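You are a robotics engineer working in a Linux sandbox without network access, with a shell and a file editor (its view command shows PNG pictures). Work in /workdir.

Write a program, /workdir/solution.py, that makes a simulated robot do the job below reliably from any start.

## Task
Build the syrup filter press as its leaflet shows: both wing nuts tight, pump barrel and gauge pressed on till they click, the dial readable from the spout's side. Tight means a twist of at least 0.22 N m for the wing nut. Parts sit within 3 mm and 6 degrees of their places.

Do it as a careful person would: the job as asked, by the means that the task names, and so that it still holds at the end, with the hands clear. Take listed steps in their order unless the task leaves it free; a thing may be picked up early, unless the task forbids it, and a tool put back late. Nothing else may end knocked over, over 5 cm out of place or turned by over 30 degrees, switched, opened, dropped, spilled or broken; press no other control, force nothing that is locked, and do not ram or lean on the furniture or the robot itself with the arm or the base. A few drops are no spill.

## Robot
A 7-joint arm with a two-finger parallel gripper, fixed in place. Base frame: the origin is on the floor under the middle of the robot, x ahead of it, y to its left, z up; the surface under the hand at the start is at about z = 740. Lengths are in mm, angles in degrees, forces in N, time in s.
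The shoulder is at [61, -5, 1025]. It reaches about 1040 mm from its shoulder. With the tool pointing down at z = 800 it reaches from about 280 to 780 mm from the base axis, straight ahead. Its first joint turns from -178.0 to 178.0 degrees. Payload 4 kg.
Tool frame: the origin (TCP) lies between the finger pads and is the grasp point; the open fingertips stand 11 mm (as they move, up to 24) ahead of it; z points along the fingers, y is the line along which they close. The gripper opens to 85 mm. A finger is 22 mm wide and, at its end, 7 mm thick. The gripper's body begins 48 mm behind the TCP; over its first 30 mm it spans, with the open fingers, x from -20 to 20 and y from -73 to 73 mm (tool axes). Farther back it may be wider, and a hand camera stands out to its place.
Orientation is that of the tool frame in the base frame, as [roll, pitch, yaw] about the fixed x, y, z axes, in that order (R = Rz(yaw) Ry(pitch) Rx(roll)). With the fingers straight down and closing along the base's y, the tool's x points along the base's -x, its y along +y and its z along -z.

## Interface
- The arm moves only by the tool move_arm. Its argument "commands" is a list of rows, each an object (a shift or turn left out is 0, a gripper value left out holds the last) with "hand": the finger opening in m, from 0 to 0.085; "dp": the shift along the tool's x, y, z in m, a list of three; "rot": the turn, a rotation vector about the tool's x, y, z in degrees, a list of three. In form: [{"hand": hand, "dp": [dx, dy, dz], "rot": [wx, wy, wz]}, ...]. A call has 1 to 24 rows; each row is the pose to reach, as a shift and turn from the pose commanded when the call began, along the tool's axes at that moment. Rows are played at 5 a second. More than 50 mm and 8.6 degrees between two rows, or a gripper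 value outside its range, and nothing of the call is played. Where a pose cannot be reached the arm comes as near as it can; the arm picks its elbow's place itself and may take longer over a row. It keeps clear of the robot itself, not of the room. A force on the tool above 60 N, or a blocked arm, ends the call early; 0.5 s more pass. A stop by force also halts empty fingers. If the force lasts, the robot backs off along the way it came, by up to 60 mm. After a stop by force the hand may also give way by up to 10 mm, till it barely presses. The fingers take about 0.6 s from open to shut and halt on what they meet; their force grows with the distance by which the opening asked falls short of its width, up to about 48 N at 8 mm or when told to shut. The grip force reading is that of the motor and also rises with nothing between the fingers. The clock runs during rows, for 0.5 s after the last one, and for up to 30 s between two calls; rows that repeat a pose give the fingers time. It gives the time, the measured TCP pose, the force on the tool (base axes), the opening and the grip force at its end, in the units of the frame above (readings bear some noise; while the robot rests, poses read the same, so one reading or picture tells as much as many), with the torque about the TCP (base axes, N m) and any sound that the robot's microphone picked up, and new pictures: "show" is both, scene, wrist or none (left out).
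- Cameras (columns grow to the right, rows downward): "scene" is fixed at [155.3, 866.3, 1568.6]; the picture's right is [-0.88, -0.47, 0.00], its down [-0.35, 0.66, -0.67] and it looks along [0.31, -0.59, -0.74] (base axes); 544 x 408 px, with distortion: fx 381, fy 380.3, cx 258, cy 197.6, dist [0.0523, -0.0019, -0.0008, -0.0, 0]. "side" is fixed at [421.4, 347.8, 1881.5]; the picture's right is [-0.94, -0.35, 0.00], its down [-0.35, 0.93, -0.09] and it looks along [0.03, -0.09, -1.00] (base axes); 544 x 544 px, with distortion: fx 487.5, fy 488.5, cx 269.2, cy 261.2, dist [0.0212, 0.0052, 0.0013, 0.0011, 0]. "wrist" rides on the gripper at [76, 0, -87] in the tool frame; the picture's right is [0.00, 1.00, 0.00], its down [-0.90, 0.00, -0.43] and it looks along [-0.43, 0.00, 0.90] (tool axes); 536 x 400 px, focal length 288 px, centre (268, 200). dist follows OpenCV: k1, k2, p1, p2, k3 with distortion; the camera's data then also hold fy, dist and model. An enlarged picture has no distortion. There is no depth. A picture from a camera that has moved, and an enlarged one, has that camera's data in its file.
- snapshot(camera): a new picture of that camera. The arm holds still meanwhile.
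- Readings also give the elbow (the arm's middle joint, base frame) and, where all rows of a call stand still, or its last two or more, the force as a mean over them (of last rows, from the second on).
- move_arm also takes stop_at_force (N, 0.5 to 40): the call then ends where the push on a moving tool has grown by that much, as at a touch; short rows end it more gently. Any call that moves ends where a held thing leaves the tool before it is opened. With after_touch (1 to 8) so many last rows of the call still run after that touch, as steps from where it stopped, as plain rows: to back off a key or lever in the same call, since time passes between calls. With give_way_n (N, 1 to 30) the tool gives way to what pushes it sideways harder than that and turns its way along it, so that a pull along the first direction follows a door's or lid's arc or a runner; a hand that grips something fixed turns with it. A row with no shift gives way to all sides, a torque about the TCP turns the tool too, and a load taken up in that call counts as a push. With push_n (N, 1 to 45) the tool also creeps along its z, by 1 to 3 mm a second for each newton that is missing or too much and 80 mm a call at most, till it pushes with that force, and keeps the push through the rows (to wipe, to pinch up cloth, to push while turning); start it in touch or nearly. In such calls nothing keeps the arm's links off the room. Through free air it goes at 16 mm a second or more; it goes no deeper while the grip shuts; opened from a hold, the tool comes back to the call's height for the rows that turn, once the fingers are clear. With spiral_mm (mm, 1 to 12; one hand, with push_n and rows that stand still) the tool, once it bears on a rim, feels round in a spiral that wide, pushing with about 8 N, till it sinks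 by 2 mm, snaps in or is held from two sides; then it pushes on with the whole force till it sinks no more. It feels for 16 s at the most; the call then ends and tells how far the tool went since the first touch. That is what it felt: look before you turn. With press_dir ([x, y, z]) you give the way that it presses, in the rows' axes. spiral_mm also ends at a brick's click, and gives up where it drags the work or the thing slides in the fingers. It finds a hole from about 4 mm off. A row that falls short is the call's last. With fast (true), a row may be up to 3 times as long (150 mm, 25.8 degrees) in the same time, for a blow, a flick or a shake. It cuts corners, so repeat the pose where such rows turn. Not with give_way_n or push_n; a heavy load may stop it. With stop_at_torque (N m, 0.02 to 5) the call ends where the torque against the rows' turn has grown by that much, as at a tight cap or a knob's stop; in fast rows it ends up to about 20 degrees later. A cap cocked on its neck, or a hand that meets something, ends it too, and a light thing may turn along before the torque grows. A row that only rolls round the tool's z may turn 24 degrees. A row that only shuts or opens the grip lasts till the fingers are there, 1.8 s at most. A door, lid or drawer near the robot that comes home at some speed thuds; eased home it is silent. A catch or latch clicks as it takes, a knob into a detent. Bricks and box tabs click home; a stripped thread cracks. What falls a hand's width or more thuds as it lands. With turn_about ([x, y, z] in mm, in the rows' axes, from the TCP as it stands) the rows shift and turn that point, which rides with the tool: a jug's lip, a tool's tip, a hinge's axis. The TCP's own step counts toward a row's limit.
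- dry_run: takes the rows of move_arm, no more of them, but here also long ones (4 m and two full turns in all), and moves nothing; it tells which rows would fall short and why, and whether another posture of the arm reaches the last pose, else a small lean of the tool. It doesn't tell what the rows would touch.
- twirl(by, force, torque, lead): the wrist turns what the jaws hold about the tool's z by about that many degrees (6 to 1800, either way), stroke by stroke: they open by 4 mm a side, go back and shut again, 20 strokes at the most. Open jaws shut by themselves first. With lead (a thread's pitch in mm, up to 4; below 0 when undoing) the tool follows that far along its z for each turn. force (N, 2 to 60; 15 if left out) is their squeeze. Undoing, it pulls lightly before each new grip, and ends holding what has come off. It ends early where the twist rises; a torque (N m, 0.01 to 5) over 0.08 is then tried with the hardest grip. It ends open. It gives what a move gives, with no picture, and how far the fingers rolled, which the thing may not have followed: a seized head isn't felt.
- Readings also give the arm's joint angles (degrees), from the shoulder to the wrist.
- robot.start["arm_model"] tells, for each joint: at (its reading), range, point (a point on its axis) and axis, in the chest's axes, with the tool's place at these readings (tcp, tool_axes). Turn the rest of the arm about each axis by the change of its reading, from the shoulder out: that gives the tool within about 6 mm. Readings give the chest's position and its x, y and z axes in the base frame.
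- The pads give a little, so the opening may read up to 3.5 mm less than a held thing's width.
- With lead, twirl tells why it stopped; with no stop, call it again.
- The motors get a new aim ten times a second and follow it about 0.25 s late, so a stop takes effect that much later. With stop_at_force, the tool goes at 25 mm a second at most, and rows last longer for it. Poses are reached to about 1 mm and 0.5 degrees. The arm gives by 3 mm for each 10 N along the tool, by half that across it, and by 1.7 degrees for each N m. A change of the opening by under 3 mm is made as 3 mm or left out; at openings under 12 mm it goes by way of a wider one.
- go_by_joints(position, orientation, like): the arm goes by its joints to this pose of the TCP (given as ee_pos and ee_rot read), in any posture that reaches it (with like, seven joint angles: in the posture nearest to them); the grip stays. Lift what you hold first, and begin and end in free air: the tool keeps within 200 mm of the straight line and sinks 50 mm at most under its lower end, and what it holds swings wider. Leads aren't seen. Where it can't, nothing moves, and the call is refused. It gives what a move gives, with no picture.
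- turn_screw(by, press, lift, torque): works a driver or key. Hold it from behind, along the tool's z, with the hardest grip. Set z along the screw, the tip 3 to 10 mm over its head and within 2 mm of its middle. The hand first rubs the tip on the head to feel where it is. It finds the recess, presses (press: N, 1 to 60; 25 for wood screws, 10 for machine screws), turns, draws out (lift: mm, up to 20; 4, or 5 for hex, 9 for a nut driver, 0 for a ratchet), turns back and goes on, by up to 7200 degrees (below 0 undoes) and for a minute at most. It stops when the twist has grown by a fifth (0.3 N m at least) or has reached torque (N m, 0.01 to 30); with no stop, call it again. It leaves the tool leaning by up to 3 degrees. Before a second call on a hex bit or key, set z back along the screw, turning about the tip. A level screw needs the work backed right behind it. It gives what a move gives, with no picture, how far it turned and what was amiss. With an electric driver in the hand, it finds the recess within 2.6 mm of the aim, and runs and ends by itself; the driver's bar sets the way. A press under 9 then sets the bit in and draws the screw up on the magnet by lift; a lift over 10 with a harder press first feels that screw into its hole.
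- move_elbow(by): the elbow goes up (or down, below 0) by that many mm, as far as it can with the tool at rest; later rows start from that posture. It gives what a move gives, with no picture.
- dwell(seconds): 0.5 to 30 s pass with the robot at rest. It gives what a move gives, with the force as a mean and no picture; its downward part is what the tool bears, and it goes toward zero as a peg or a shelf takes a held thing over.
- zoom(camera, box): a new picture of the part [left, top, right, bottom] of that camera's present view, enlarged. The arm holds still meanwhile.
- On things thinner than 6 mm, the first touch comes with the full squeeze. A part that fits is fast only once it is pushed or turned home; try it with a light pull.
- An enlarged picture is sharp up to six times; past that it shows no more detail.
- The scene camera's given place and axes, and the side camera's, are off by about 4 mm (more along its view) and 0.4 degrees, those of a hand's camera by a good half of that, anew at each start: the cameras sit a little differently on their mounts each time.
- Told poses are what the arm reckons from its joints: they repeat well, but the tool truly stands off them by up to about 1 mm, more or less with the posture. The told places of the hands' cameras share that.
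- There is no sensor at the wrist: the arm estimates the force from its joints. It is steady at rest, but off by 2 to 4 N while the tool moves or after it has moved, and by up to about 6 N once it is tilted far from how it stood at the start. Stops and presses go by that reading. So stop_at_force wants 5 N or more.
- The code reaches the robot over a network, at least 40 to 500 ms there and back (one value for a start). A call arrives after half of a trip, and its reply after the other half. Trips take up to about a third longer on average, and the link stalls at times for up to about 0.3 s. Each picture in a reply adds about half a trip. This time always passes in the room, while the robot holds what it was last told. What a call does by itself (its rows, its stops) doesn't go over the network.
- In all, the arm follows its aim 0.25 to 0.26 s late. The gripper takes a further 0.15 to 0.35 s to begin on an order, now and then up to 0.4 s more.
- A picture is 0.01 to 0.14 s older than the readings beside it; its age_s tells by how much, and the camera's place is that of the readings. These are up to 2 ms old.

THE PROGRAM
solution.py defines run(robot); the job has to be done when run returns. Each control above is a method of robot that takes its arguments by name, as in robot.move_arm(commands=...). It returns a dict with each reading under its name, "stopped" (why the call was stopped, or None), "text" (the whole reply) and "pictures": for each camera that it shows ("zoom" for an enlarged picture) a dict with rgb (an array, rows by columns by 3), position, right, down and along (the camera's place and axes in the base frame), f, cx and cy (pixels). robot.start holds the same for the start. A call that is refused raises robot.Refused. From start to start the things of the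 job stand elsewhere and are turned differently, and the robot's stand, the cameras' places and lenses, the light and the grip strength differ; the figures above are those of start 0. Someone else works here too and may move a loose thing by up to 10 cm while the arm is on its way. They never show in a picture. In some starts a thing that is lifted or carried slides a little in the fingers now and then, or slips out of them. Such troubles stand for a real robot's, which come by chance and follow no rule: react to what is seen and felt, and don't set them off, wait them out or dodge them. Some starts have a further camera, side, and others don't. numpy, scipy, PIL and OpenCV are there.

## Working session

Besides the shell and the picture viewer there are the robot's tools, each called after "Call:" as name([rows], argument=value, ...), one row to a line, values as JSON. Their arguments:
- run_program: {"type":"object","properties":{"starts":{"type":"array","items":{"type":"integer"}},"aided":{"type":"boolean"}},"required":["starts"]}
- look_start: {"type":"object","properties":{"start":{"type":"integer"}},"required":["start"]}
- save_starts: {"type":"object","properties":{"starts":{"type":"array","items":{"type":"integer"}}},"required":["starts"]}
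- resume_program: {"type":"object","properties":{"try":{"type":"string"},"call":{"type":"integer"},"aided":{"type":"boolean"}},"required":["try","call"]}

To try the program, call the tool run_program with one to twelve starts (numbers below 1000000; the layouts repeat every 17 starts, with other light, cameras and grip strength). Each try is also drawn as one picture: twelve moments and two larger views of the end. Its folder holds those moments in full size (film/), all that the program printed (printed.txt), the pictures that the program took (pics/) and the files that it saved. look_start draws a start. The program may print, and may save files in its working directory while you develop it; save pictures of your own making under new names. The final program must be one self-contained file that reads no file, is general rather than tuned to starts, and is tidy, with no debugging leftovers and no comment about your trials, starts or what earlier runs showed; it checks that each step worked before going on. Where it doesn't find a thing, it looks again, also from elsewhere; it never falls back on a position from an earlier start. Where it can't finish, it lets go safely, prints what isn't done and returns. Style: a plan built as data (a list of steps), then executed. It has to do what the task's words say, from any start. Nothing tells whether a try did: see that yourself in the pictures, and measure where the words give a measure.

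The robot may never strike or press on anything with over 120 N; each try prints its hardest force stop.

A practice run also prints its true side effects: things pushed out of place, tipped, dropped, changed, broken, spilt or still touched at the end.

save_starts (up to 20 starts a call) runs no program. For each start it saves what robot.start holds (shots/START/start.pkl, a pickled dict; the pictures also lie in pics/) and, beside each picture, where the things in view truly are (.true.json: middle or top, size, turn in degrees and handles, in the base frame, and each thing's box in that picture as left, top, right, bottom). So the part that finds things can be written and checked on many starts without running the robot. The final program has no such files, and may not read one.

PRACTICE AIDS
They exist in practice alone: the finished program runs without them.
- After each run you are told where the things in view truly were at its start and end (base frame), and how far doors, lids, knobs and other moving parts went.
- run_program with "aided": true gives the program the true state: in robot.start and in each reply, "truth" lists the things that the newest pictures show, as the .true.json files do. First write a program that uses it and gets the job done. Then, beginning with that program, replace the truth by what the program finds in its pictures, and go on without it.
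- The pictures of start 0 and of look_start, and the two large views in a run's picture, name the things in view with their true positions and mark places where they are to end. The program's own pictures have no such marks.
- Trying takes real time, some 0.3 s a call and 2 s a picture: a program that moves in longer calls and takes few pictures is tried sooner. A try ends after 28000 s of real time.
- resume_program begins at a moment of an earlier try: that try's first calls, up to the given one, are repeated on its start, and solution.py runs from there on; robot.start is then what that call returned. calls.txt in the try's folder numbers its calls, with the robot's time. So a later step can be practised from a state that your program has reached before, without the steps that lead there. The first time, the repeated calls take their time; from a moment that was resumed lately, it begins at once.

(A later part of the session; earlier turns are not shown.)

```bash
cd /workdir && cat src/h_hand.py
```

```text
# ---------------------------------------------------------------- handling parts

# The arcs from which the table is surveyed, as (radius, bearings), and the two views taken at each bearing.
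SURVEYS = [(525, range(-48, 97, 24)), (440, range(-60, 109, 24)), (610, range(-54, 103, 22))]
SURVEY_VIEWS = [(120, 0, 416, 221), (135, 185, 401, 383.5)]


def above(tool, height):
    """The tool pose drawn back from a grip, upward and square to the closing line."""
    return pose(height * unit(UP - tool[:3, 1] * tool[2, 1])) @ tool


class Handler:
    """Looks at, takes, carries and sets down the things on the table."""

    def __init__(self, robot):
        self.arm, self.scene = Arm(robot), Scene()
        self.held = self.pinch = self.in_hand = None

    # moving

    def go(self, *poses, **options):
        stopped = self.arm.move(*poses, **options)
        if stopped:
            raise Trouble(f"the arm was stopped: {stopped}")

    def rise(self):
        """Draws the hand straight up into free air; returns why it stopped early, if it did."""
        height = np.clip(TABLE + 170 - carry(self.arm.tool, self.body())[:, 2].min(), 20, 170)
        return self.arm.move(shift(z=height) @ self.arm.tool, stride=5, stop_at_force=20)

    def body(self):
        """Points all over the hand and its load, in the tool frame."""
        width = round(max(self.arm.width, self.arm.opening))
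        load = [carry(self.in_hand, self.held.shape.skin(8))] if self.held else []
        return np.vstack([hand(width).skin(12), fingers(width).skin(8), *load])

    def raised(self, tool, level):
        """The pose lifted till the hand is above the level, drawn in where it would be out of reach; and its joints."""
        tool = shift(z=max(0, level - carry(tool, self.body())[:, 2].min())) @ tool
        inward = unit((self.arm.chain.foot - tool[:3, 3]) * [1, 1, 0])
        options = np.array([pose(step * inward) @ tool for step in (0, 20, 40, 70, 110)])
        joints, cost = strain(self.arm.chain, options)
        best = np.argmin(cost + np.arange(len(options)))
        return (options[best], joints[best]) if np.isfinite(cost[best]) else (None, None)

    def travel(self, goal):
        """Takes the hand and its load to the goal, over everything in between."""
        arm, relief, body = self.arm, self.scene.relief(), self.body()
        distance, turn = apart(arm.tool, goal)
        shares = np.linspace(0, 1, 25)
        straight = np.array([between(arm.tool, goal, share) for share in shares])
        joints, margin = arm.chain.solve(straight)
        smooth = margin[1:].min() > 2 and np.abs(np.diff([arm.joints, *joints], axis=0)).max() < 60
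        clearance = np.minimum(3 + 0.4 * distance * np.minimum(shares, 1 - shares), 20)
        if distance < 400 and turn < 35 and smooth and np.all(relief.gap(straight, body, coarse=True) > clearance):
            return self.go(goal)
        for level in TABLE + np.array([150, 190, 230, 280, 330]):
            (lifted, first), (_, last) = self.raised(arm.tool, level), self.raised(goal, level)
            if first is None:
                lifted, first = arm.tool, arm.joints
            if last is None:
                continue
            path = arm.chain.forward(np.linspace(first, last, 60))[0]
            if relief.gap(path, body, coarse=True).min() > 10:
                self.go(lifted, rest=0)
                arm.swing(last)
                return self.go(goal)
        raise Trouble("there is no free way for the arm")

    def easiest(self, tools, costs, sides):
        """Of the tool poses, the one that is easiest to reach when shifted by these sides; returns it so shifted."""
        arm, relief, body = self.arm, self.scene.relief(), self.body()
        for side in sides:
            shifted = np.array(tools) @ shift(y=side)
            costs = costs + strain(arm.chain, shifted, arm.joints)[1] / len(sides)
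            costs[relief.gap(shifted, body, coarse=True) < 8] = np.inf
        if np.isinf(costs.min()):
            raise Trouble("the arm cannot get there")
        best = tools[costs.argmin()]
        return sorted((best @ shift(y=side) for side in sides), key=lambda tool: apart(tool, arm.tool)[0])

    # looking

    def load(self):
        """The held thing as a screen in pictures."""
        return [(self.held.shape, self.arm.tool @ self.in_hand, 1.5)] if self.held else []

    def snap(self, thing, margin=6.0):
        corners = thing.corners
        return self.arm.snap(corners + margin * unit(corners - thing.middle), self.load())

    def survey(self, radius, bearings):
        """Sweeps the table from high up and takes stock; returns the pictures."""
        arm, pictures = self.arm, []
        if heading(arm.tool[:3, 3]) > np.mean(bearings):
            bearings = bearings[::-1]
        for bearing in bearings:
            self.travel(pose(arm.chain.foot) @ spin(z=bearing) @ downward((radius, 0, TABLE + 430), 0, 20))
            pictures += [arm.zoom(box, self.load()) for box in SURVEY_VIEWS]
        if arm.hue is None:
            arm.hue = table_hue(pictures)
            for picture in pictures:
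                picture.balance(arm.hue)
        self.scene.take_stock(pictures)
        keep_all(pictures, self.scene)
        return pictures

    def inspect(self, thing, elsewhere):
        """Looks for the thing at its last place from two points close by; returns a picture if it is there.

        With a load in the hand, the two points lie far enough apart to see past that.
        """
        scene, arm = self.scene, self.arm
        distance = 100 + thing.shape.radius / 2 + (80 if thing.state == MISSING or self.held else 0)
        spread = 190 if self.held else 40
        yaws, leans, extras = np.reshape(np.meshgrid(np.arange(0, 360, 30), (0, 20, -20), (0, 60)), (3, -1))
        views = [downward(thing.middle, yaw, lean) @ shift(z=-distance - extra)
                 for yaw, lean, extra in zip(yaws, leans, extras)]
        alike = np.array([apart(view, arm.tool)[1] < 80 for view in views])
        if not self.held:
            arm.opening = 85
        wides, close_ups = [], []
        for view in self.easiest(views, slant_cost(leans) + extras / 20 + 4 * elsewhere * alike, (-spread, spread)):
            self.travel(view)
            wides.append(arm.zoom([0, 0, *arm.view.size], self.load()))
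            if not close_ups or thing.state == MISSING:
                scene.take_stock(wides, reach=250)
            close_ups.append(self.snap(thing, 12))
        found = scene.search(thing, close_ups, 0.25, reach=40 + thing.shape.radius)
        keep(close_ups[0], thing.shape, thing.frame)
        keep(close_ups[1], thing.shape, thing.frame)
        if not found:
            thing.state = MISSING
            thing.mirages.append(thing.middle)
        elif length(thing.middle - carry(views[0], (0, 0, distance))) < 50 or not thing.is_part:
            scene.measure_around(thing, wides)
            return close_ups[-1]
        return None

    def locate(self, thing):
        """Finds the thing, wherever it is by now; returns a picture of it from close by."""
        for arc in (*SURVEYS[::-1], None):
            for count in range(3 if thing.frame is not None else 0):
                picture = self.inspect(thing, count > 0 and thing.state == MISSING)
                if picture:
                    return picture
            if arc:
                pictures = self.survey(*arc)
                if thing.state == MISSING:  # even a faint likeness is worth a closer look
                    self.scene.search(thing, pictures, 0.02)
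        raise Trouble(f"the {thing.kind} was not found")

    def measure_held(self):
        """Measures how the held thing sits in the fingers, in which it may have slid."""
        thing, tool = self.held, self.arm.tool
        thing.frame = tool @ self.in_hand
        pictures = [self.arm.snap(thing.corners + 10 * unit(thing.corners - thing.middle))]
        self.scene.screen(pictures, thing)
        pivot = shift(z=fingertip(self.pinch.width) - 6)
        slid = [tool @ pivot @ spin(y=turn) @ inverse(pivot) @ self.in_hand for turn in (0, -12, 12, -25, 25)]
        frame, _ = refit(thing, slid, pictures, [4, 2, 4, 2, 6, 2], tool, reach=10)
        frame, merit = refit(thing, [frame], pictures, [2, 1, 2, 1, 3, 1], tool)
        log("held", thing.kind, merit, (inverse(tool) @ frame - self.in_hand)[:3, 3], turn_of(inverse(tool) @ frame @ inverse(self.in_hand)))
        keep(pictures[0], thing.shape, frame)
        if merit > 0.2:
            thing.frame, self.in_hand = frame, inverse(tool) @ frame
        return merit > 0.2

    # taking and setting down

    def attitudes(self, thing):
        """Sets of attitudes in which to set the thing down, the most useful first, and whether each needs a firm grip.

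        A nut that is let go at a slight tilt tips onto its foot.
        """
        if thing.tilt < 30:
            return [([UPRIGHT], False)]
        upright = [spin(x=-22), spin(x=22)] if thing.kind == "nut" else [UPRIGHT]
        halfway = ON_END if thing.kind in PLATES else LYING
        turned_half = [([halfway, halfway @ ABOUT], True)] if thing.tilt > 105 else []
        return [(upright, True), *turned_half, ([pose(turn=thing.frame[:3, :3])], False)]

    def plan_grip(self, thing, seats, absent=()):
        """A grip in which the thing can go to one of its seats, or else to a place where it is easier to take."""
        relief = self.scene.relief(thing, *absent)
        sunk = -relief.gap(thing.frame, thing.shape.corners)[0]
        if 0 < sunk < 3:  # it cannot lie deeper than what bears it
            thing.frame = shift(z=sunk) @ thing.frame
        grip = choose_grip(self.arm, relief, thing, seats, seating=True) if thing.tilt < 30 else None
        for attitudes, firm in self.attitudes(thing):
            grip = grip or choose_grip(self.arm, relief, thing, self.scene.resting(thing, attitudes), firm=firm)
        return grip

    def choose_goal(self, goals, seating=False):
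        """The best of these poses for the held thing, or None."""
        end, _ = cheapest_end(self.arm.chain, self.scene.relief(), self.pinch, goals @ inverse(self.in_hand),
                              self.arm.joints, carrying_cost(self.held, goals), seating)
        return None if end is None else goals[end]

    def take(self, thing, picture, seats=()):
        """Grips and lifts the thing that the picture shows; returns False if there is no room for that."""
        arm, pictures = self.arm, [picture]
        for height, doubt in ((95, [3, 3, 3, 3, 3, 4]), (LIFT, [2, 2, 0.7, 1, 1, 3])):
            grip = self.plan_grip(thing, seats)
            if grip is None:
                return False
            pinch, hold = grip
            log("grip", thing.kind, pinch.width, pinch.firm, "slant", angle((thing.frame @ hold)[:3, 2], -UP), hold[:3, 3])
            arm.opening = pinch.width + pinch.stroke
            self.travel(above(thing.frame @ hold, height))
            pictures.append(self.snap(thing))
            self.scene.measure(thing, pictures, doubt)
            pictures.clear()
        tool = thing.frame @ hold
        room = self.scene.relief(thing).gap(tool, fingers(pinch.width, pinch.stroke).skin(3))[0]
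        deepest = shift(z=-room - 0.5) @ tool if room < 2.5 else tool  # near the floor, the fingers go right down to it
        self.go(above(tool, 18))
        thing.failed.append(pinch)
        if not arm.move(above(tool, 7), stride=4, stop_at_force=10):
            arm.move(deepest, stride=3, stop_at_force=8)
        log("at grip", why(), (inverse(tool) @ arm.tool)[:3, 3], arm.force, "room", room)
        if (arm.tool - tool)[2, 3] > 3:
            raise Trouble(f"the fingers met something on their way to the {thing.kind}")
        arm.grip(pinch.width - 9)
        log("gripped", arm.width, arm.reading["finger_force"], arm.force)
        if abs(arm.width - pinch.width + 1) > 4:
            arm.grip(pinch.width + pinch.stroke)
            raise Trouble(f"the fingers missed the {thing.kind}")
        thing.failed, thing.visited, thing.mirages, thing.leads = [], [], [], []
        thing.origins.append(thing.frame)
        self.held, self.pinch = thing, pinch
        self.in_hand, thing.state = inverse(arm.tool) @ thing.frame, HELD
        self.go(above(arm.tool, LIFT), stride=12)
        self.measure_held()
        return True

    def clear_beside(self, thing):
        """Takes up a loose part that keeps the fingers from the thing; returns whether there is one."""
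        others = [other for other in self.scene.neighbours(thing, 80) if other.is_part]
        for absent in (*([other] for other in others), others):
            if absent and self.plan_grip(thing, (), absent):
                for other in absent:
                    if self.plan_grip(other, ()) and self.take(other, self.locate(other)):
                        return True
        return False

    def push_clear(self, thing):
        """Pushes the thing with the shut fingers toward where there is room to take it."""
        arm, relief = self.arm, self.scene.relief(thing)
        for way, distance in pushes(arm, self.scene, thing):
            path = push_path(arm.chain, relief, thing, way, distance)
            if path is not None:
                break
        else:
            thing.failed.clear()
            raise Trouble(f"there is no room to take the {thing.kind}")
        log("push", thing.kind, way, distance, "from", path[0, :3, 3], "slant", angle(path[0, :3, 2], -UP))
        thing.visited += [thing.middle, thing.middle + distance * way]
        arm.opening = 0
        self.travel(shift(z=thing.corners[:, 2].max() + 45 - path[0, 2, 3]) @ path[0])
        self.go(shift(z=15) @ path[0], stride=10, stop_at_force=12)
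        arm.move(path[0], stride=3, stop_at_force=8)
        log("push down", why(), (arm.tool - path[0])[:3, 3], arm.force)
        if apart(arm.tool, path[0])[0] < 4:
            arm.move(path[1], stride=4, stop_at_force=12)
            log("pushed", why(), (arm.tool - path[-1])[:3, 3], arm.force)
            pushed = max(0, (arm.tool - path[0])[:3, 3] @ way - 6)
            thing.frame = settled(relief, thing, pose(pushed * way) @ thing.frame)
            arm.move(pose(2 * UP - 3 * way) @ arm.tool)
        self.rise()

    def bring(self, frame, **options):
        """Moves the held thing straight to this pose; returns why the arm stopped early, if it did."""
        stopped = self.arm.move(frame @ inverse(self.in_hand), **options)
        self.held.frame = self.arm.tool @ self.in_hand
        if self.arm.width < self.arm.opening + 3:
            raise Trouble(f"the {self.held.kind} slipped out of the fingers")
        return stopped

    def let_go(self, state=LOOSE):
        self.held.frame, self.held.state = self.arm.tool @ self.in_hand, state
        self.held = None
        self.arm.grip(self.pinch.width + self.pinch.stroke)

    def is_handy(self, thing):
        """Whether a firm grip can take the thing on from its pose, to an attitude that is of use."""
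        return any(choose_grip(self.arm, self.scene.relief(), thing, self.scene.resting(thing, attitudes))
                   for attitudes, firm in self.attitudes(thing) if firm or thing.tilt < 30)

    def resting_place(self):
        """A pose for the held thing at a free spot, upright and handy if that can be done; or else its last one."""
        thing = self.held
        for attitudes, firm in self.attitudes(thing):
            frames, awkward = self.scene.resting(thing, attitudes), []
            while (self.pinch.firm or not firm) and (goal := self.choose_goal(frames)) is not None:
                again = any(apart(goal, origin)[0] < 35 and angle(goal[:3, 2], origin[:3, 2]) < 40
                            for origin in thing.origins)
                if not again and self.is_handy(Thing(thing.kind, goal)):
                    return goal
                awkward.append(goal)
                frames = frames[(frames != goal).any((1, 2))]
            if awkward:
                return awkward[0]
        return thing.origins[-1]

    def set_down(self):
        goal = self.resting_place()
        self.travel(shift(z=LIFT) @ goal @ inverse(self.in_hand))
        self.measure_held()
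        if not self.bring(shift(z=10) @ goal, stride=8, stop_at_force=10):
            self.bring(shift(z=-5) @ goal, stride=2, stop_at_force=5)
            log("down", why(), (self.arm.tool @ self.in_hand - goal)[:3, 3], self.arm.force, "slant", angle(self.arm.tool[:3, 2], -UP))
        self.let_go()
        self.go(above(self.arm.tool, 12), above(self.arm.tool, 60), stride=12)

    def recover(self):
        """After a mishap: takes note of a lost load, and draws the hand up into free air."""
        arm = self.arm
        arm.call("dwell", seconds=1.5)
        if self.held and arm.width < arm.opening + 3:
            self.let_go(MISSING)
        elif not self.held and arm.opening < arm.width - 1:
            arm.grip(arm.width + 10)
        if self.rise() and self.held:
            self.let_go(MISSING)
            self.rise()
```

```bash
cd /workdir && cat src/i_build.py; cat x_dev.py
```

```text
# ---------------------------------------------------------------- building

@dataclass(eq=False)
class Step:
    """A part, what it goes on, its place in that thing's frame, and what is done to it once it is on."""
    name: str
    part: str
    base: str
    place: tuple
    finish: tuple = ()


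PLAN = [
    Step("first pad", "pad", "stand", (0, 0, 50)),
    Step("first frame", "frame", "stand", (0, 0, 55)),
    Step("second pad", "pad", "stand", (0, 0, 67)),
    Step("waffle plate", "waffle", "stand", (0, 0, 72)),
    Step("third pad", "pad", "stand", (0, 0, 84)),
    Step("second frame", "frame", "stand", (0, 0, 89)),
    Step("fourth pad", "pad", "stand", (0, 0, 101)),
    Step("head plate", "head", "stand", (0, 0, 106)),
    Step("first wing nut", "nut", "stand", (ROD_X, 0, 121), ("screw_down",)),
    Step("second wing nut", "nut", "stand", (-ROD_X, 0, 121), ("screw_down", "tighten_nuts")),
    Step("gauge", "gauge", "head", (GAUGE_X, 0, 15), ("press_home",)),
    Step("pump barrel", "barrel", "head", (PUMP_X, 0, 16), ("press_home",)),
    Step("plunger", "plunger", "barrel", (0, 0, 17.5)),
]

# How each kind of part may be turned in its place, and how far above that place it may rest before it is finished.
YAWS = {"pad": (0, 180), "frame": (0, 180), "waffle": (0, 180), "head": (0,), "gauge": (0,)}
REST = {"nut": 7.0, "gauge": 2.5, "barrel": 4.0}
# The height of the guide that a base offers: the rods, the nipples, the barrel's mouth.
GUIDE_TOP = {"stand": ROD_TOP, "head": 27.3, "barrel": 80.0}
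PRESS_OPENING = {"gauge": 14.0, "barrel": 23.0}
MOST_PUSH = 45  # N; beyond that, the arm's own give has to provide the force
KEY_TWIST = 0.42  # N m; well above the 0.22 that make a wing nut tight, as the reading is coarse
TRIES, PATIENCE = 15, 2400  # how often, and for how many seconds, a step is tried
STAND_DOUBT = [3, 3, 1, 0.2, 0.2, 2]


class Builder(Handler):
    """Carries out the steps of the plan."""

    def __init__(self, robot):
        super().__init__(robot)
        self.parts, self.finished, self.clicks_before = {}, set(), 0

    def prepare(self):
        arm = self.arm
        arm.grip(85)
        self.go(shift(z=max(0, TABLE + 400 - arm.tool[2, 3])) @ arm.tool)
        if not arm.calibrate():
            self.go(arm.tool @ spin(z=30))
            arm.calibrate()
        log("mount", arm.mount[:3, 3], turn_of(arm.mount))
        for arc in SURVEYS:
            if self.scene.all(states=(MISSING,)):
                self.survey(*arc)

    def perform(self, step):
        """Does the step, from whatever state an earlier try at it has left."""
        if self.scene.stand.state == MISSING:
            self.locate(self.scene.stand)
        if step not in self.parts:
            alike = [thing for thing in self.scene.things if thing.kind == step.part]
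            self.parts[step] = max((thing for thing in alike if thing not in self.parts.values()), key=self.urgency)
        for begun, thing in self.parts.items():
            if thing.state != BUILT:
                self.put(begun)
            if begun not in self.finished:
                for action in begun.finish:
                    getattr(self, action)(begun)
                self.finished.add(begun)

    def urgency(self, thing):
        """Of like parts, one that leans on something goes first; a missing one goes last."""
        if thing.state == MISSING:
            return -np.inf
        distance = length(thing.middle - self.scene.stand.middle)
        return (thing.tilt if thing.kind in PLATES else -thing.tilt) - distance / 200

    def base_of(self, step):
        return next(thing for thing in self.scene.things if thing.kind == step.base)

    def seats(self, step):
        """The poses in which the step's part may end."""
        place = carry(self.base_of(step).frame, step.place)
        yaw = heading(self.scene.stand.frame[:3, 0])
        return np.array([pose(place) @ spin(z=yaw + turn) for turn in YAWS.get(step.part, range(0, 360, 15))])

    def nearest_seat(self, step, frame):
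        return min(self.seats(step), key=lambda seat: apart(seat, frame)[1])

    def sits(self, step, rest=0.0):
        """Whether the step's part was last seen in its place, or at most by rest above it."""
        thing = self.parts[step]
        seat = self.nearest_seat(step, thing.frame)
        x, y, z = (thing.frame - seat)[:3, 3]
        turn = apart(seat, thing.frame)[1] if step.part in YAWS else thing.tilt
        log("sits", step.name, np.array([x, y, z]), turn, thing.tilt)
        return np.hypot(x, y) < 4 and -5 < z < rest + 4 and turn < (8 if step.part not in YAWS else 3.5 if rest else 6)

    # putting a part on

    def put(self, step):
        """Brings the part to its place, by way of the table if it has to be stood up first."""
        thing = self.parts[step]
        for _ in range(10):
            if not self.held:
                picture = self.locate(thing)
                if thing.kind == "gauge":
                    thing.frame = dial_up(thing.frame, picture)
                if self.sits(step, REST.get(step.part, 0)):
                    thing.frame = self.nearest_seat(step, thing.frame) if step.part in PLATES else levelled(thing.frame)
                    thing.state = BUILT
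                    return
                if not (self.take(thing, picture, self.seats(step)) or self.clear_beside(thing)):
                    self.push_clear(thing)
                    continue
            ready = self.held is thing and self.pinch.firm
            seat = self.choose_goal(self.seats(step), seating=True) if ready else None
            if seat is None:
                self.set_down()
            else:
                self.put_on(step, seat)
        raise Trouble(f"the {step.name} does not stay in its place")

    def either_side(self, tool, offsets):
        """The tool pose shifted each way by the first of the offsets that is within reach; the nearer side first."""
        sides = []
        for way in (-1, 1):
            options = np.array([tool @ shift(y=way * offset) for offset in offsets])
            sides += list(options[np.isfinite(strain(self.arm.chain, options)[1])][:1])
        return sorted(sides or [tool], key=lambda side: apart(side, self.arm.tool)[0])

    def put_on(self, step, seat):
        """Lines the held part up with its guide, slides it down and lets go."""
        scene, base, entry = self.scene, self.base_of(step), GUIDE_TOP[step.base] - step.place[2]
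        hover = shift(z=entry + 24) @ seat @ inverse(self.in_hand)
        pictures, close_ups = [], []
        for side in self.either_side(hover, (135, 110, 85) if step.part in PLATES else (70, 40)):
            self.travel(side)
            pictures.append(self.snap(scene.stand))
            close_ups += [self.snap(base)] if base is not scene.stand else []
        scene.measure(scene.stand, pictures, STAND_DOUBT)
        if close_ups:
            scene.measure(base, close_ups, [1, 1, 1, 0.3, 0.3, 1])
        seat, self.clicks_before = self.nearest_seat(step, seat), self.arm.clicks
        self.travel(shift(z=entry + 20) @ seat @ inverse(self.in_hand))
        if not self.measure_held():
            self.set_down()
            return
        for height in (12, 6, 3):
            self.bring(shift(z=entry + height) @ seat, stride=5, stop_at_force=10)
        log("over", (self.held.frame - seat)[:3, 3] - [0, 0, entry], turn_of(self.held.frame @ inverse(seat)), self.arm.force)
        self.finished.discard(step)
        self.held.leads = [seat]
        if not self.slide_down(seat, 10 if step.part in PLATES else REST.get(step.part, 0) + 2):
            scene.stand.state = MISSING
            raise Trouble(f"the {step.name} does not slide down")
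        self.let_go()
        self.go(above(self.arm.tool, 12), above(self.arm.tool, 70), stride=12)

    def slide_down(self, seat, slack):
        """Lowers the held part, feeling the way where it catches; returns whether it came within slack of the seat."""
        arm, seat = self.arm, seat.copy()
        for _ in range(4):
            self.bring(shift(z=-3) @ seat, stride=4, stop_at_force=12)
            log("slide", why(), (self.held.frame - seat)[:3, 3], arm.force)
            if (self.held.frame - seat)[2, 3] < slack:
                return True
            arm.push(12, spiral_mm=3, press_dir=list(-arm.tool[2, :3]))
            log("spiral", str(arm.reading["stopped"])[18:50], (arm.tool @ self.in_hand - seat)[:3, 3], arm.force)
            seat[:2, 3] = (arm.tool @ self.in_hand)[:2, 3]
        return False

    # finishing

    def look_again(self, step):
        """Draws the hand up and measures the stand and the step's part."""
        scene, thing = self.scene, self.parts[step]
        self.go(above(self.arm.tool, 15), stride=8)
        self.go(shift(z=thing.corners[:, 2].max() + 75 - self.arm.tool[2, 3]) @ self.arm.tool)
        scene.measure(scene.stand, [self.snap(scene.stand)], STAND_DOUBT)
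        turns = range(0, 180, 15) if step.part == "nut" else (0,)
        scene.measure(thing, [self.snap(thing, 12)], [0.7, 0.7, 3, 1, 1, 8], turns)

    def straddle(self, step, turn, opening, tips):
        """Lowers the open fingers round the nut, their line at turn to its wings, till the tips are that high on it."""
        arm, nut = self.arm, self.parts[step]
        place = [*self.seats(step)[0, :2, 3], nut.frame[2, 3] + tips + fingertip(opening)]
        tools = np.array([downward(place, heading(nut.frame[:3, 1]) + turn + half) for half in (0, 180)])
        joints, cost = strain(arm.chain, tools)
        tool = tools[np.argmin(cost + np.abs(joints[:, 6] - 80) / 50)]  # the last joint needs room to turn
        arm.opening = opening
        self.travel(above(tool, 45))
        self.go(above(tool, 25))
        arm.move(tool, stride=3, stop_at_force=8)
        log("straddle", why(), (arm.tool - tool)[:3, 3], arm.joints[6])
        if apart(arm.tool, tool)[0] > 2.5:
            raise Trouble("the fingers did not get round the wing nut")

    def screw_down(self, step):
        """Spins the nut down its rod till it bears on the head plate."""
        for _ in range(8):
            self.straddle(step, 0, 48, 10)
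            stopped = self.arm.call("twirl", by=1800, force=25, torque=0.3, lead=1.25)["stopped"]
            log("twirl", stopped, self.arm.reading.get("fingers rolled"), self.arm.joints[6], self.arm.width)
            self.arm.grip(max(self.arm.width, 48))
            self.look_again(step)
            if self.sits(step) and stopped:
                return
        raise Trouble(f"the {step.name} does not screw down")

    def tighten_nuts(self, _):
        for step in self.parts:
            if step.part == "nut" and not any(self.tighten(step) for _ in range(6)):
                raise Trouble(f"the {step.name} does not get tight")

    def tighten(self, step):
        """Turns the nut by one stroke with the fingers as a key against its wings; returns whether it is tight."""
        arm = self.arm
        self.straddle(step, 90, 21, 6)
        start, twists = arm.tool, [0.0]
        for turn in range(28, 120, 3):
            arm.move(start @ spin(z=turn))
            twists.append(arm.reading["wrist_torque"][2])
            if min(twists[-2:]) > KEY_TWIST:
                break
        log("key", turn, np.array(twists) * 10)
        arm.grip(32)
        self.look_again(step)
        return min(twists[-2:]) > KEY_TWIST and self.sits(step)

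    def press_home(self, step):
        """Presses on the part's top with the fingertips, harder and harder, till it clicks."""
        arm, thing = self.arm, self.parts[step]
        arm.opening = PRESS_OPENING[step.part]
        top = [*self.seats(step)[0, :2, 3], thing.corners[:, 2].max() + fingertip(arm.opening)]
        yaw = heading(self.scene.stand.frame[:3, 0])
        tool = shift(z=-15) @ self.easiest([shift(z=15) @ downward(top, yaw + half) for half in (0, 180)], 0.0, (0,))[0]
        self.travel(shift(z=25) @ tool)
        self.go(shift(z=8) @ tool)
        arm.move(shift(z=-5) @ tool, stride=2, stop_at_force=6)
        log("touch", why(), (arm.tool - tool)[:3, 3], arm.force)
        for force in range(10, 60, 5):
            if arm.clicks > self.clicks_before or apart(arm.tool, tool)[0] > 8:
                break
            if force <= MOST_PUSH:
                arm.push(force)
            else:
                arm.rows([shift(z=1.5)] * 4)
            log("push", force, (arm.tool - tool)[:3, 3], arm.force, arm.width)
        for _ in range(2):  # the first move does little more than take the push off
            arm.move(shift(z=20) @ tool, stride=8)
        log("up", (arm.tool - tool)[:3, 3], arm.force, arm.width)
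        arm.grip(60)
        self.look_again(step)
        if not (arm.clicks > self.clicks_before and self.sits(step)):
            raise Trouble(f"the {step.name} did not click home")

    def leave(self):
        """Puts down whatever is still held and takes the hand well away from everything."""
        self.recover()
        if self.held:
            self.set_down()
        self.travel(self.raised(self.arm.tool, TABLE + 320)[0])


def attempt(builder, action, *arguments):
    """Tries the action till it works; returns what went wrong last if it never does."""
    problem, deadline = None, builder.arm.reading["clock"] + PATIENCE
    for _ in range(TRIES):
        try:
            if problem:
                builder.recover()
            action(*arguments)
            return None
        except Exception as trouble:  # whatever went wrong, the arm must not be left in the middle of a move
            problem = trouble
            log("TROUBLE", trouble if isinstance(trouble, Trouble) else __import__("traceback").format_exc())
        if builder.arm.reading["clock"] > deadline:
            break
    return problem


def run(robot):
    builder = Builder(robot)
    dev_start(builder)
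    problem, left = attempt(builder, builder.prepare), list(PLAN)
    while left and not problem:
        log("=====", left[0].name)
        problem = attempt(builder, builder.perform, left[0])
        if not problem:
            left.pop(0)
            checkpoint(builder, len(PLAN) - len(left))
    attempt(builder, builder.leave)
    if problem:
        print(f"Stopped, as {problem}. Not done: {', '.join(step.name for step in left)}.")
    else:
        print("The filter press is built.")
import pickle as _pk, time as _tm
_B=[None]
def log(*a):
    def f(x):
        if isinstance(x,np.ndarray): return '['+' '.join('%.1f'%v for v in x.ravel())+']'
        if isinstance(x,(float,np.floating)): return '%.2f'%x
        return str(x)
    open('log.txt','a').write('%5.0f '%(_B[0].arm.reading['clock'] if _B[0] else 0)+' '.join(map(f,a))+'\n')
_N=[0]
def _name(s): return next((k for k,v in SHAPES.items() if v is s),'')
def _pack(picture):
    return dict(png=cv2.imencode('.jpg',picture.rgb,[1,96,cv2.IMWRITE_JPEG_SAMPLING_FACTOR,cv2.IMWRITE_JPEG_SAMPLING_FACTOR_444])[1],f=picture.f,centre=picture.centre,camera=picture.camera,tool=picture.hand[0][1] if picture.hand else np.eye(4),width=_B[0].arm.width,hue=_B[0].arm.hue,
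       screens=[(_name(s),F,m) for s,F,m in picture.screens if _name(s)])
def keep(picture,shape,frame):
    _N[0]+=1
    _pk.dump(dict(_pack(picture),kind=_name(shape),frame=frame,clock=_B[0].arm.reading['clock']),open('k%03d.pkl'%_N[0],'wb'))
    with open('log.txt','rb+') as f: f.seek(-1,2); f.write(b' k%d\n'%_N[0])
def keep_all(pictures,scene):
    _N[0]+=1
    _pk.dump(dict(pics=[_pack(p) for p in pictures],things=[(t.kind,t.frame,t.state) for t in scene.things]),open('s%03d.pkl'%_N[0],'wb')); log('stock s%d'%_N[0],[t.kind for t in scene.things if t.state==MISSING])
_CALLS=[0]
_call=Arm.call
def _counted(self,control,**a):
    r=_call(self,control,**a); _CALLS[0]+=1
    if r.get('heard'): log('   HEARD',r.get('heard'))
    s=r.get('stopped')
    if s and why(s)!='TOUCH' and control!='twirl' and 'spiral_mm' not in a: log('   STOP',control,s[:150])
    return r
Arm.call=_counted
Arm.force=property(lambda s:np.array(s.reading['contact_force']))
def why(s=0):
    s=_B[0].arm.reading.get('stopped') if s==0 else s
    return 'TOUCH' if s and 'as much as was asked' in s else s
def dev_start(b): _B[0]=b
def checkpoint(h,name):
    a=h.arm; th=h.scene.things
    st=dict(things=[(t.kind,t.frame,t.state) for t in th],mount=a.mount,hue=a.hue,opening=a.opening,reading={k:v for k,v in a.reading.items() if k not in('pictures','truth','text','arm_model')},
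        view=dict(shape=a.view.rgb.shape,f=a.view.f,cx=a.view.centre[0]+.5,cy=a.view.centre[1]+.5),chain=a.chain.__dict__,held=th.index(h.held) if h.held else None,in_hand=h.in_hand,pinch=h.pinch.__dict__ if h.pinch else None,calls=_CALLS[0],
        parts={PLAN.index(s):th.index(t) for s,t in h.parts.items()})
    _pk.dump(st,open('cp_%s.pkl'%name,'wb')); log('CHECKPOINT',name,'call',_CALLS[0],'cpu %.0f'%_tm.process_time())
def restore(robot,blob):
    import zlib,base64
    st=_pk.loads(zlib.decompress(base64.b64decode(blob)))
    _init=Arm.__init__; Arm.__init__=lambda s,r:None; h=Builder(robot); Arm.__init__=_init; a=h.arm; _B[0]=h
    a.robot=robot; a.reading=dict(st['reading']); a.reading.update(robot.start); a.chain=Chain.__new__(Chain); a.chain.__dict__=st['chain']; a.opening=st['opening']; a.mount=st['mount']; a.hue=st['hue']; a.aim=a.tool; a.clicks=0
    a.view=Picture(dict(st['view'],rgb=np.zeros(st['view']['shape'],'u1')),np.eye(4))
    th=h.scene.things
    for t,(k,F,s) in zip(th,st['things']): t.frame,t.state=F,s
    h.held=None if st['held'] is None else th[st['held']]; h.in_hand=st['in_hand']; h.pinch=Pinch(**st['pinch']) if st['pinch'] else None; _CALLS[0]=st['calls']
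    h.parts={PLAN[i]:th[j] for i,j in st['parts'].items()}; h.finished={s for s in list(h.parts)[:-1]}
    return h

_rec=Handler.recover; _T=[0]
def _recover(self):
    _rec(self); _T[0]+=1; checkpoint(self,'t%d'%_T[0])
Handler.recover=_recover
def go_on(builder,first,last=99):
    for step in PLAN[first:last]:
        log("=====",step.name); problem=attempt(builder,builder.perform,step)
        if problem: print('stopped at',step.name,problem); return
        checkpoint(builder,PLAN.index(step)+1)
    attempt(builder,builder.leave)
```

```bash
cd /workdir && cat dev.py t_find.py t_cp.py sub.py; cat lg.sh dg.sh res.sh; grep -n "search\|stock" runs/025_start81/log.txt | head -80
```

```text
import glob,pickle,sys,time
import numpy as np, cv2
np.set_printoptions(precision=2,suppress=True,linewidth=170)
def load(*names):
    g=sys.modules['__main__'].__dict__
    for n in names: exec(compile(open(f'/workdir/{__import__("os").environ.get("SRC","src")}/{n}.py').read(),n,'exec'),g)
def datasets():
    out={}
    for f in sorted(glob.glob('/workdir/runs/00[67]_*/data.pkl')):
        out[int(f.split('start')[1].split('/')[0])]=f
    return dict(sorted(out.items()))
def data(f):
    d=pickle.load(open(f,'rb'))
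    for p in d['pics']: p['rgb']=cv2.imdecode(p['png'],1)
    return d
def sheet(ims,out='/workdir/v/m.png',cols=4,size=None):
    if size: ims=[cv2.resize(i,size,interpolation=cv2.INTER_AREA) for i in ims]
    h=max(i.shape[0] for i in ims); w=max(i.shape[1] for i in ims)
    ims=[cv2.copyMakeBorder(i if i.ndim==3 else cv2.merge([i]*3),0,h-i.shape[0],0,w-i.shape[1],0) for i in ims]
    while len(ims)%cols: ims.append(ims[0]*0)
    cv2.imwrite(out,np.vstack([np.hstack(ims[i:i+cols]) for i in range(0,len(ims),cols)])[...,::-1])
def rect(p,O,X,Y,w,h,s):
    u,v=np.meshgrid((np.arange(int(w*s))/s-w/2),(h/2-np.arange(int(h*s))/s))
    P=np.array(O)+u[...,None]*np.array(X)+v[...,None]*np.array(Y)
    q=(P-p['position'])@np.array([p['right'],p['down'],p['along']]).T
    im=cv2.remap(p['rgb'],(p['cx']-.5+p['f']*q[...,0]/q[...,2]).astype('f4'),(p['cy']-.5+p['f']*q[...,1]/q[...,2]).astype('f4'),cv2.INTER_CUBIC)
    for x in np.arange(-(w//10)*5,w/2,5):
        for y in np.arange(-(h//10)*5,h/2,5):
            cv2.circle(im,(int((x+w/2)*s),int((h/2-y)*s)),2 if x%10==0 and y%10==0 else 1,(0,0,255) if x and y else (255,0,0),-1)
    return im
NAMES={'filter press stand':'stand','filter pad':'pad','open frame':'frame','waffle plate':'waffle','head plate':'head','wing nut':'nut','pressure gauge':'gauge','pump barrel':'barrel','pump plunger':'plunger','filter press leaflet':'leaflet','press plate tray':'tray','filter pad tray':'tray'}
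def G(): return sys.modules['__main__']
def truepose(t):
    g=G(); k=NAMES[t['name']]
    R=g.spin(z=t['yaw'])@g.spin(x=90 if t['tilt']>60 else 0)
    return g.pose(t['centre'])@R@g.pose(-g.SHAPES[k].middle)
def overlay(pic,items,crop=None,scale=1):
    g=G(); im=cv2.resize(pic.rgb,None,fx=scale,fy=scale,interpolation=cv2.INTER_CUBIC); allp=[]
    for shape,frame,col in items:
        pts,_,_=shape.outline(g.carry(g.inverse(frame),pic.camera[:3,3])); pts=g.carry(frame,pts); pts=pts[pic.shows(pts)]
        px=(pic.project(pts)[0]+.5)*scale-.5; allp.append(px)
        for u,v in px: cv2.circle(im,(int(round(u*8)),int(round(v*8))),5,col,-1,cv2.LINE_AA,3)
    if crop:
        px=np.vstack(allp)
        if len(px):
            a=np.maximum(px.min(0)-crop,0).astype(int); b=(px.max(0)+crop).astype(int); im=im[a[1]:b[1],a[0]:b[0]]
    return im
def unpack(d):
    g=G(); w=round(d['width'])
    p=g.Picture(dict(rgb=cv2.imdecode(d['png'],1),f=d['f'],cx=d['centre'][0]+.5,cy=d['centre'][1]+.5),d['camera'],[(g.fingers(w),d['tool'],1.0),(g.hand(w,True),d['tool'],2.0)])
    p.screens=p.hand+[(g.SHAPES[k],F,m) for k,F,m in d['screens']]; p.balance(d["hue"][-2:])
    return p
def kept(f):
    d=pickle.load(open(f,'rb')); return unpack(d),d
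def show(files,cols=3,size=None,pads=False,raw=False):
    g=G(); ims=[]
    for f in files:
        p,d=kept(f); im=overlay(p,[(g.SHAPES[d['kind']],d['frame'],(255,0,0))] if d['kind'] and not raw else [])
        if pads: p.screens=[]; p.rgb=im; im=overlay(p,[(g.finger_pads(d['width']),d['tool'],(0,255,0))])
        cv2.putText(im,f[-8:-4],(4,16),0,.55,(0,0,255),2); ims.append(im)
    sheet(ims,cols=cols,size=size)
def told(p,C=np.eye(4)):
    g=G(); return g.Picture(p,g.pose(p['position'],g.Rotation.from_matrix(np.transpose([p['right'],p['down'],p['along']])).as_matrix())@C)
def draw_all(pics,things,cols=5,size=(400,298),out='/workdir/v/m.png'):
    g=G(); ims=[]
    for p in pics:
        sc=p.screens; p.screens=[]; im=overlay(p,[(t.shape,t.frame,(255,0,255) if 'tray' in t.kind else (0,0,255) if t.kind=='leaflet' else (255,0,0)) for t in things]); p.screens=sc
        for t in things:
            px,z=p.project(t.middle)
            if z>0 and np.abs(px).max()<1000: cv2.putText(im,t.kind,(int(px[0])-20,int(px[1])),0,.6,(0,255,255),2)
        ims.append(im)
    sheet(ims,cols=cols,size=size,out=out)
from dev import *
load('a_base','b_shapes','c_kin','d_pic','e_find','g_plan')
D=datasets(); cal=pickle.load(open('cal.pkl','rb'))
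NM=dict(NAMES); NM.update({'press plate tray':'plate tray','filter pad tray':'pad tray'})
MER={}
def log(*a):
    if a[0]=='search' and len(a)>3: MER[tuple(a[3][:2].round(2))]=a[2]
def keep(*a): pass
def mk(p,st):
    q=told(p,cal.get(st,np.eye(4))); q.hand=[(fingers(85),p['tool'],1.0),(hand(85,True),p['tool'],2.0)]; q.screens=list(q.hand); return q
def survey(st):
    d=data(D[st]); pics=[mk(p,st) for p in d['pics'] if p['tag']=='survey']
    hue=table_hue(pics)
    for p in pics: p.balance(hue)
    return d,pics,hue
if __name__=='__main__':
  for st in map(int,sys.argv[1:]):
    d,pics,hue=survey(st); out='%d %s'%(st,hue); T0=time.time()
    sc=Scene(); sc.take_stock(pics)
    for t in sc.things:
        k=t.kind
        if t.state==MISSING: out+='\n  %s NONE'%k; continue
        F=t.frame; m=MER[tuple(F[:2,3].round(2))]
        tr=[u for u in d['truth'] if NM[u['name']]==k]
        if not tr: continue
        u=min(tr,key=lambda u:length(u['centre']-t.middle))
        e=t.middle-u['centre']; ye=wrap(heading(F[:3,0])-u['yaw']); ye=ye if k in('stand','head','pad tray','plate tray','leaflet','barrel') and u['tilt']+(k!='barrel')*90>60 else 0 if k in('gauge','plunger','barrel') else wrap(2*ye)/2
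        bad=length(e[:2])>6 or abs(e[2])>6 or abs(ye)>6 or abs(t.tilt-u['tilt'])>6 or m<.25
        if bad or len(sys.argv)==2: out+='\n  %-10s m%.2f d%s yaw %.0f tilt %.0f/%d'%(k,m,(t.middle-u['centre']).round(1),wrap(heading(F[:3,0])-u['yaw']),t.tilt,u['tilt'])
    if len(sys.argv)==2: draw_all(pics[0::2]+pics[1::2],sc.all())
    print(out,'total %.0f'%(time.time()-T0))
exec(open('t_top.py').read().split("if __name__=='__main__':\n    ims")[0])
def from_cp(f):
    st=pickle.load(open(f,'rb')); b=Builder.__new__(Builder); b.scene=Scene(); b.held=b.pinch=b.in_hand=None
    for t,(k,F,s) in zip(b.scene.things,st['things']): t.frame,t.state=F,s
    b.parts={PLAN[i]:b.scene.things[j] for i,j in st['parts'].items()}
    b.arm=FakeArm(); b.arm.chain=Chain.__new__(Chain); b.arm.chain.__dict__=st['chain']; b.arm.joints=np.array(st['reading']['joint angles'])
    return b
def kframe(run,n): return pickle.load(open('%s/k%03d.pkl'%(run,n),'rb'))['frame']
import glob
def sub(a,b,n=1):
    fs=[f for f in sorted(glob.glob('/workdir/src/*.py')) if a in open(f).read()]
    assert len(fs)==1 or (n==0 and fs),(fs,a)
    for f in fs:
        s=open(f).read(); assert n==0 or s.count(a)==1,('many',a); open(f,'w').write(s.replace(a,b))
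def cut(a,z,b):
    """replace from a up to (not including) z"""
    fs=[f for f in sorted(glob.glob('/workdir/src/*.py')) if a in open(f).read()]; assert len(fs)==1,(fs,a)
    s=open(fs[0]).read(); assert s.count(a)==1,('many',a); i=s.index(a); j=s.index(z,i+1) if z else len(s); open(fs[0],'w').write(s[:i]+b+s[j:])
#!/bin/bash
# lg.sh RUN : short digest of each start's log
for d in runs/$1_*; do echo "## $d $(tail -1 $d/log.txt | cut -c1-6)s $(head -c 150 $d/printed.txt | tr '\n' ' ')"; awk '/=====/{s=$3" "$4} /TROUBLE|spiral|DROP|push [a-z]+ .*from|stock/{if($0!~/test drop/) print substr($0,1,110) " @" s}' $d/log.txt | head -${2:-12}; done
#!/bin/bash
# dg.sh RUN_startK from to [n]: condensed log
awk -v a=$2 -v b=$3 '$1>=a && $1<=b' runs/$1/log.txt | grep -v "  tray\|push down\|CHECKPOINT\|measure\|test drop\| over \|HEARD thud" | awk '!/search/ || /k[0-9]+$/' | sed 's/ True slant/ T/;s/ False slant/ F/;s/first wing nut/nut/;s/second wing nut/nut/' | awk '/ grip /&&!/at grip/{g=$0;next} {if(g)print g; g=""; print}' | awk '!/ sits /' | cut -c1-105 | head -${4:-60}
#!/bin/bash
# res.sh RUN_startK cpname first last : builds a solution that goes on from that checkpoint
cd /workdir; python3 - <<PY
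import zlib,base64
b=base64.b64encode(zlib.compress(open('runs/$1/cp_$2.pkl','rb').read())).decode()
open('/tmp/x_res.py','w').write('BLOB=%r\ndef run(robot):\n    b=restore(robot,BLOB); go_on(b,$3,$4)\n'%b)
PY
./build.sh x_dev.py /tmp/x_res.py; grep "CHECKPOINT $2 " runs/$1/log.txt
2:   29 search stand 0.68 [531.4 168.9 740.7] 0.07
3:   29 search pad 0.77 [476.0 597.6 762.5] 11.24
4:   29 search pad 0.71 [477.1 333.8 759.2] 2.23
5:   29 search pad 0.64 [476.4 421.6 759.8] 1.29
6:   29 search pad 0.75 [476.1 509.5 760.3] 2.42
7:   29 search leaflet 0.79 [788.9 192.2 740.2] 0.02
8:   29 search head 0.69 [425.1 -63.8 759.4] 0.50
9:   29 search waffle 0.51 [393.7 -146.3 756.0] 6.88
10:   29 search frame 0.70 [438.9 -281.7 755.7] 17.40
11:   29 search frame 0.59 [419.6 23.9 758.3] 0.45
12:   29 search plunger 0.64 [696.1 -73.0 741.5] 0.12
13:   29 search barrel 0.47 [522.9 -151.9 761.5] 89.96
14:   29 search gauge 0.59 [547.4 14.9 747.1] 6.10
15:   29 search nut 0.08 [366.2 459.5 756.4] 59.90
16:   29 search nut 0.08 [366.2 459.5 756.4] 59.90
17:   29 search pad tray 0.38 [519.4 463.5 740.1] 0.04
18:   29 search plate tray 0.34 [469.2 -106.9 739.7] 0.06
19:   29 search nut 0.08 [366.2 459.5 756.4] 59.90
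20:   29 search nut 0.08 [366.2 459.5 756.4] 59.90
21:   29 stock s1 ['nut', 'nut']
22:   82 search nut 0.02 [727.0 -169.7 755.4] 53.37
23:   82 search nut 0.02 [727.0 -169.7 755.4] 53.37
24:   82 search nut 0.02 [727.0 -169.7 755.4] 53.37
25:   82 search nut 0.02 [727.0 -169.7 755.4] 53.37
26:   82 stock s2 ['nut', 'nut']
27:  119 search nut 0.60 [607.2 356.0 747.2] 2.36
28:  119 search nut 0.04 [929.5 -384.9 761.8] 118.49
29:  119 search nut 0.04 [929.5 -384.9 761.8] 118.49
30:  119 stock s3 ['nut']
32:  138 search nut 0.14 [388.3 475.7 754.7] 86.86
33:  138 search nut 0.14 [388.3 475.7 754.7] 86.86
34:  144 search pad 0.86 [477.2 597.3 758.8] 0.37 k4 k5
36:  144 search pad 0.80 [477.1 509.7 759.6] 2.30
49:  192 search nut 0.06 [660.0 -96.4 755.2] 117.53
50:  192 search nut 0.06 [660.0 -96.4 755.2] 117.53
51:  197 search pad 0.77 [531.8 168.6 790.4] 0.48 k11 k12
55:  206 search nut 0.12 [318.1 -395.8 764.6] 121.18
56:  206 search nut 0.12 [318.1 -395.8 764.6] 121.18
57:  210 search frame 0.53 [438.4 -282.2 754.5] 17.16 k13 k14
69:  240 search frame 0.72 [435.6 -287.6 756.0] 13.60
70:  240 search nut 0.00
71:  240 search nut 0.00
72:  245 search frame 0.75 [434.8 -287.4 752.7] 12.48 k17 k18
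86:  284 search nut 0.12 [539.1 107.1 755.9] 91.07
87:  284 search nut 0.12 [539.1 107.1 755.9] 91.07
88:  289 search frame 0.83 [531.1 168.5 795.2] 0.16 k24 k25
92:  293 search nut 0.17 [510.1 287.7 760.5] 114.84
93:  293 search nut 0.17 [510.1 287.7 760.5] 114.84
94:  299 search pad 0.80 [477.5 333.6 758.7] 0.41 k26 k27
96:  299 search pad 0.80 [477.6 421.0 759.6] 0.53
109:  338 search nut 0.09 [442.2 80.8 756.4] 89.09
110:  338 search nut 0.09 [442.2 80.8 756.4] 89.09
111:  343 search pad 0.87 [531.8 168.2 807.9] 0.19 k33 k34
115:  347 search nut 0.21 [484.3 95.4 752.2] 2.47
116:  347 search nut 0.21 [484.3 95.4 752.2] 2.47
117:  351 search waffle 0.70 [393.4 -147.3 756.2] 6.58 k35 k36
119:  351 search head 0.67 [425.1 -64.2 759.1] 0.78
132:  396 search nut 0.19 [529.1 102.4 757.9] 53.73
133:  396 search nut 0.19 [529.1 102.4 757.9] 53.73
134:  401 search waffle 0.78 [532.4 169.4 810.6] 1.70 k42 k43
138:  407 search nut 0.09 [562.6 268.1 756.8] 53.18
139:  407 search nut 0.09 [562.6 268.1 756.8] 53.18
140:  413 search pad 0.80 [477.3 509.5 757.6] 0.67 k44 k45
142:  413 search pad 0.76 [477.6 421.5 758.1] 1.45
155:  452 search nut 0.06 [362.6 99.1 762.0] 52.96
156:  452 search nut 0.06 [362.6 99.1 762.0] 52.96
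157:  458 search pad 0.80 [532.1 169.5 824.5] 0.38 k51 k52
161:  462 search nut 0.10 [284.9 -219.5 757.0] 91.64
162:  462 search nut 0.10 [284.9 -219.5 757.0] 91.64
163:  467 search frame 0.83 [419.8 23.7 758.0] 0.29 k53 k54
165:  467 search head 0.78 [424.8 -64.2 758.7] 0.94
178:  508 search nut 0.11 [438.7 81.5 757.0] 89.78
179:  508 search nut 0.11 [438.7 81.5 757.0] 89.78
180:  513 search frame 0.82 [531.0 168.8 829.4] 0.73 k60 k61
184:  517 search nut 0.05 [586.2 246.6 762.0] 90.41
185:  517 search nut 0.05 [586.2 246.6 762.0] 90.41
186:  523 search pad 0.81 [477.4 421.7 758.6] 0.20 k62 k63
200:  560 search nut 0.11 [438.9 80.7 756.2] 90.09
201:  560 search nut 0.11 [438.9 80.7 756.2] 90.09
202:  566 search pad 0.85 [532.1 168.3 841.6] 0.18 k69 k70
```

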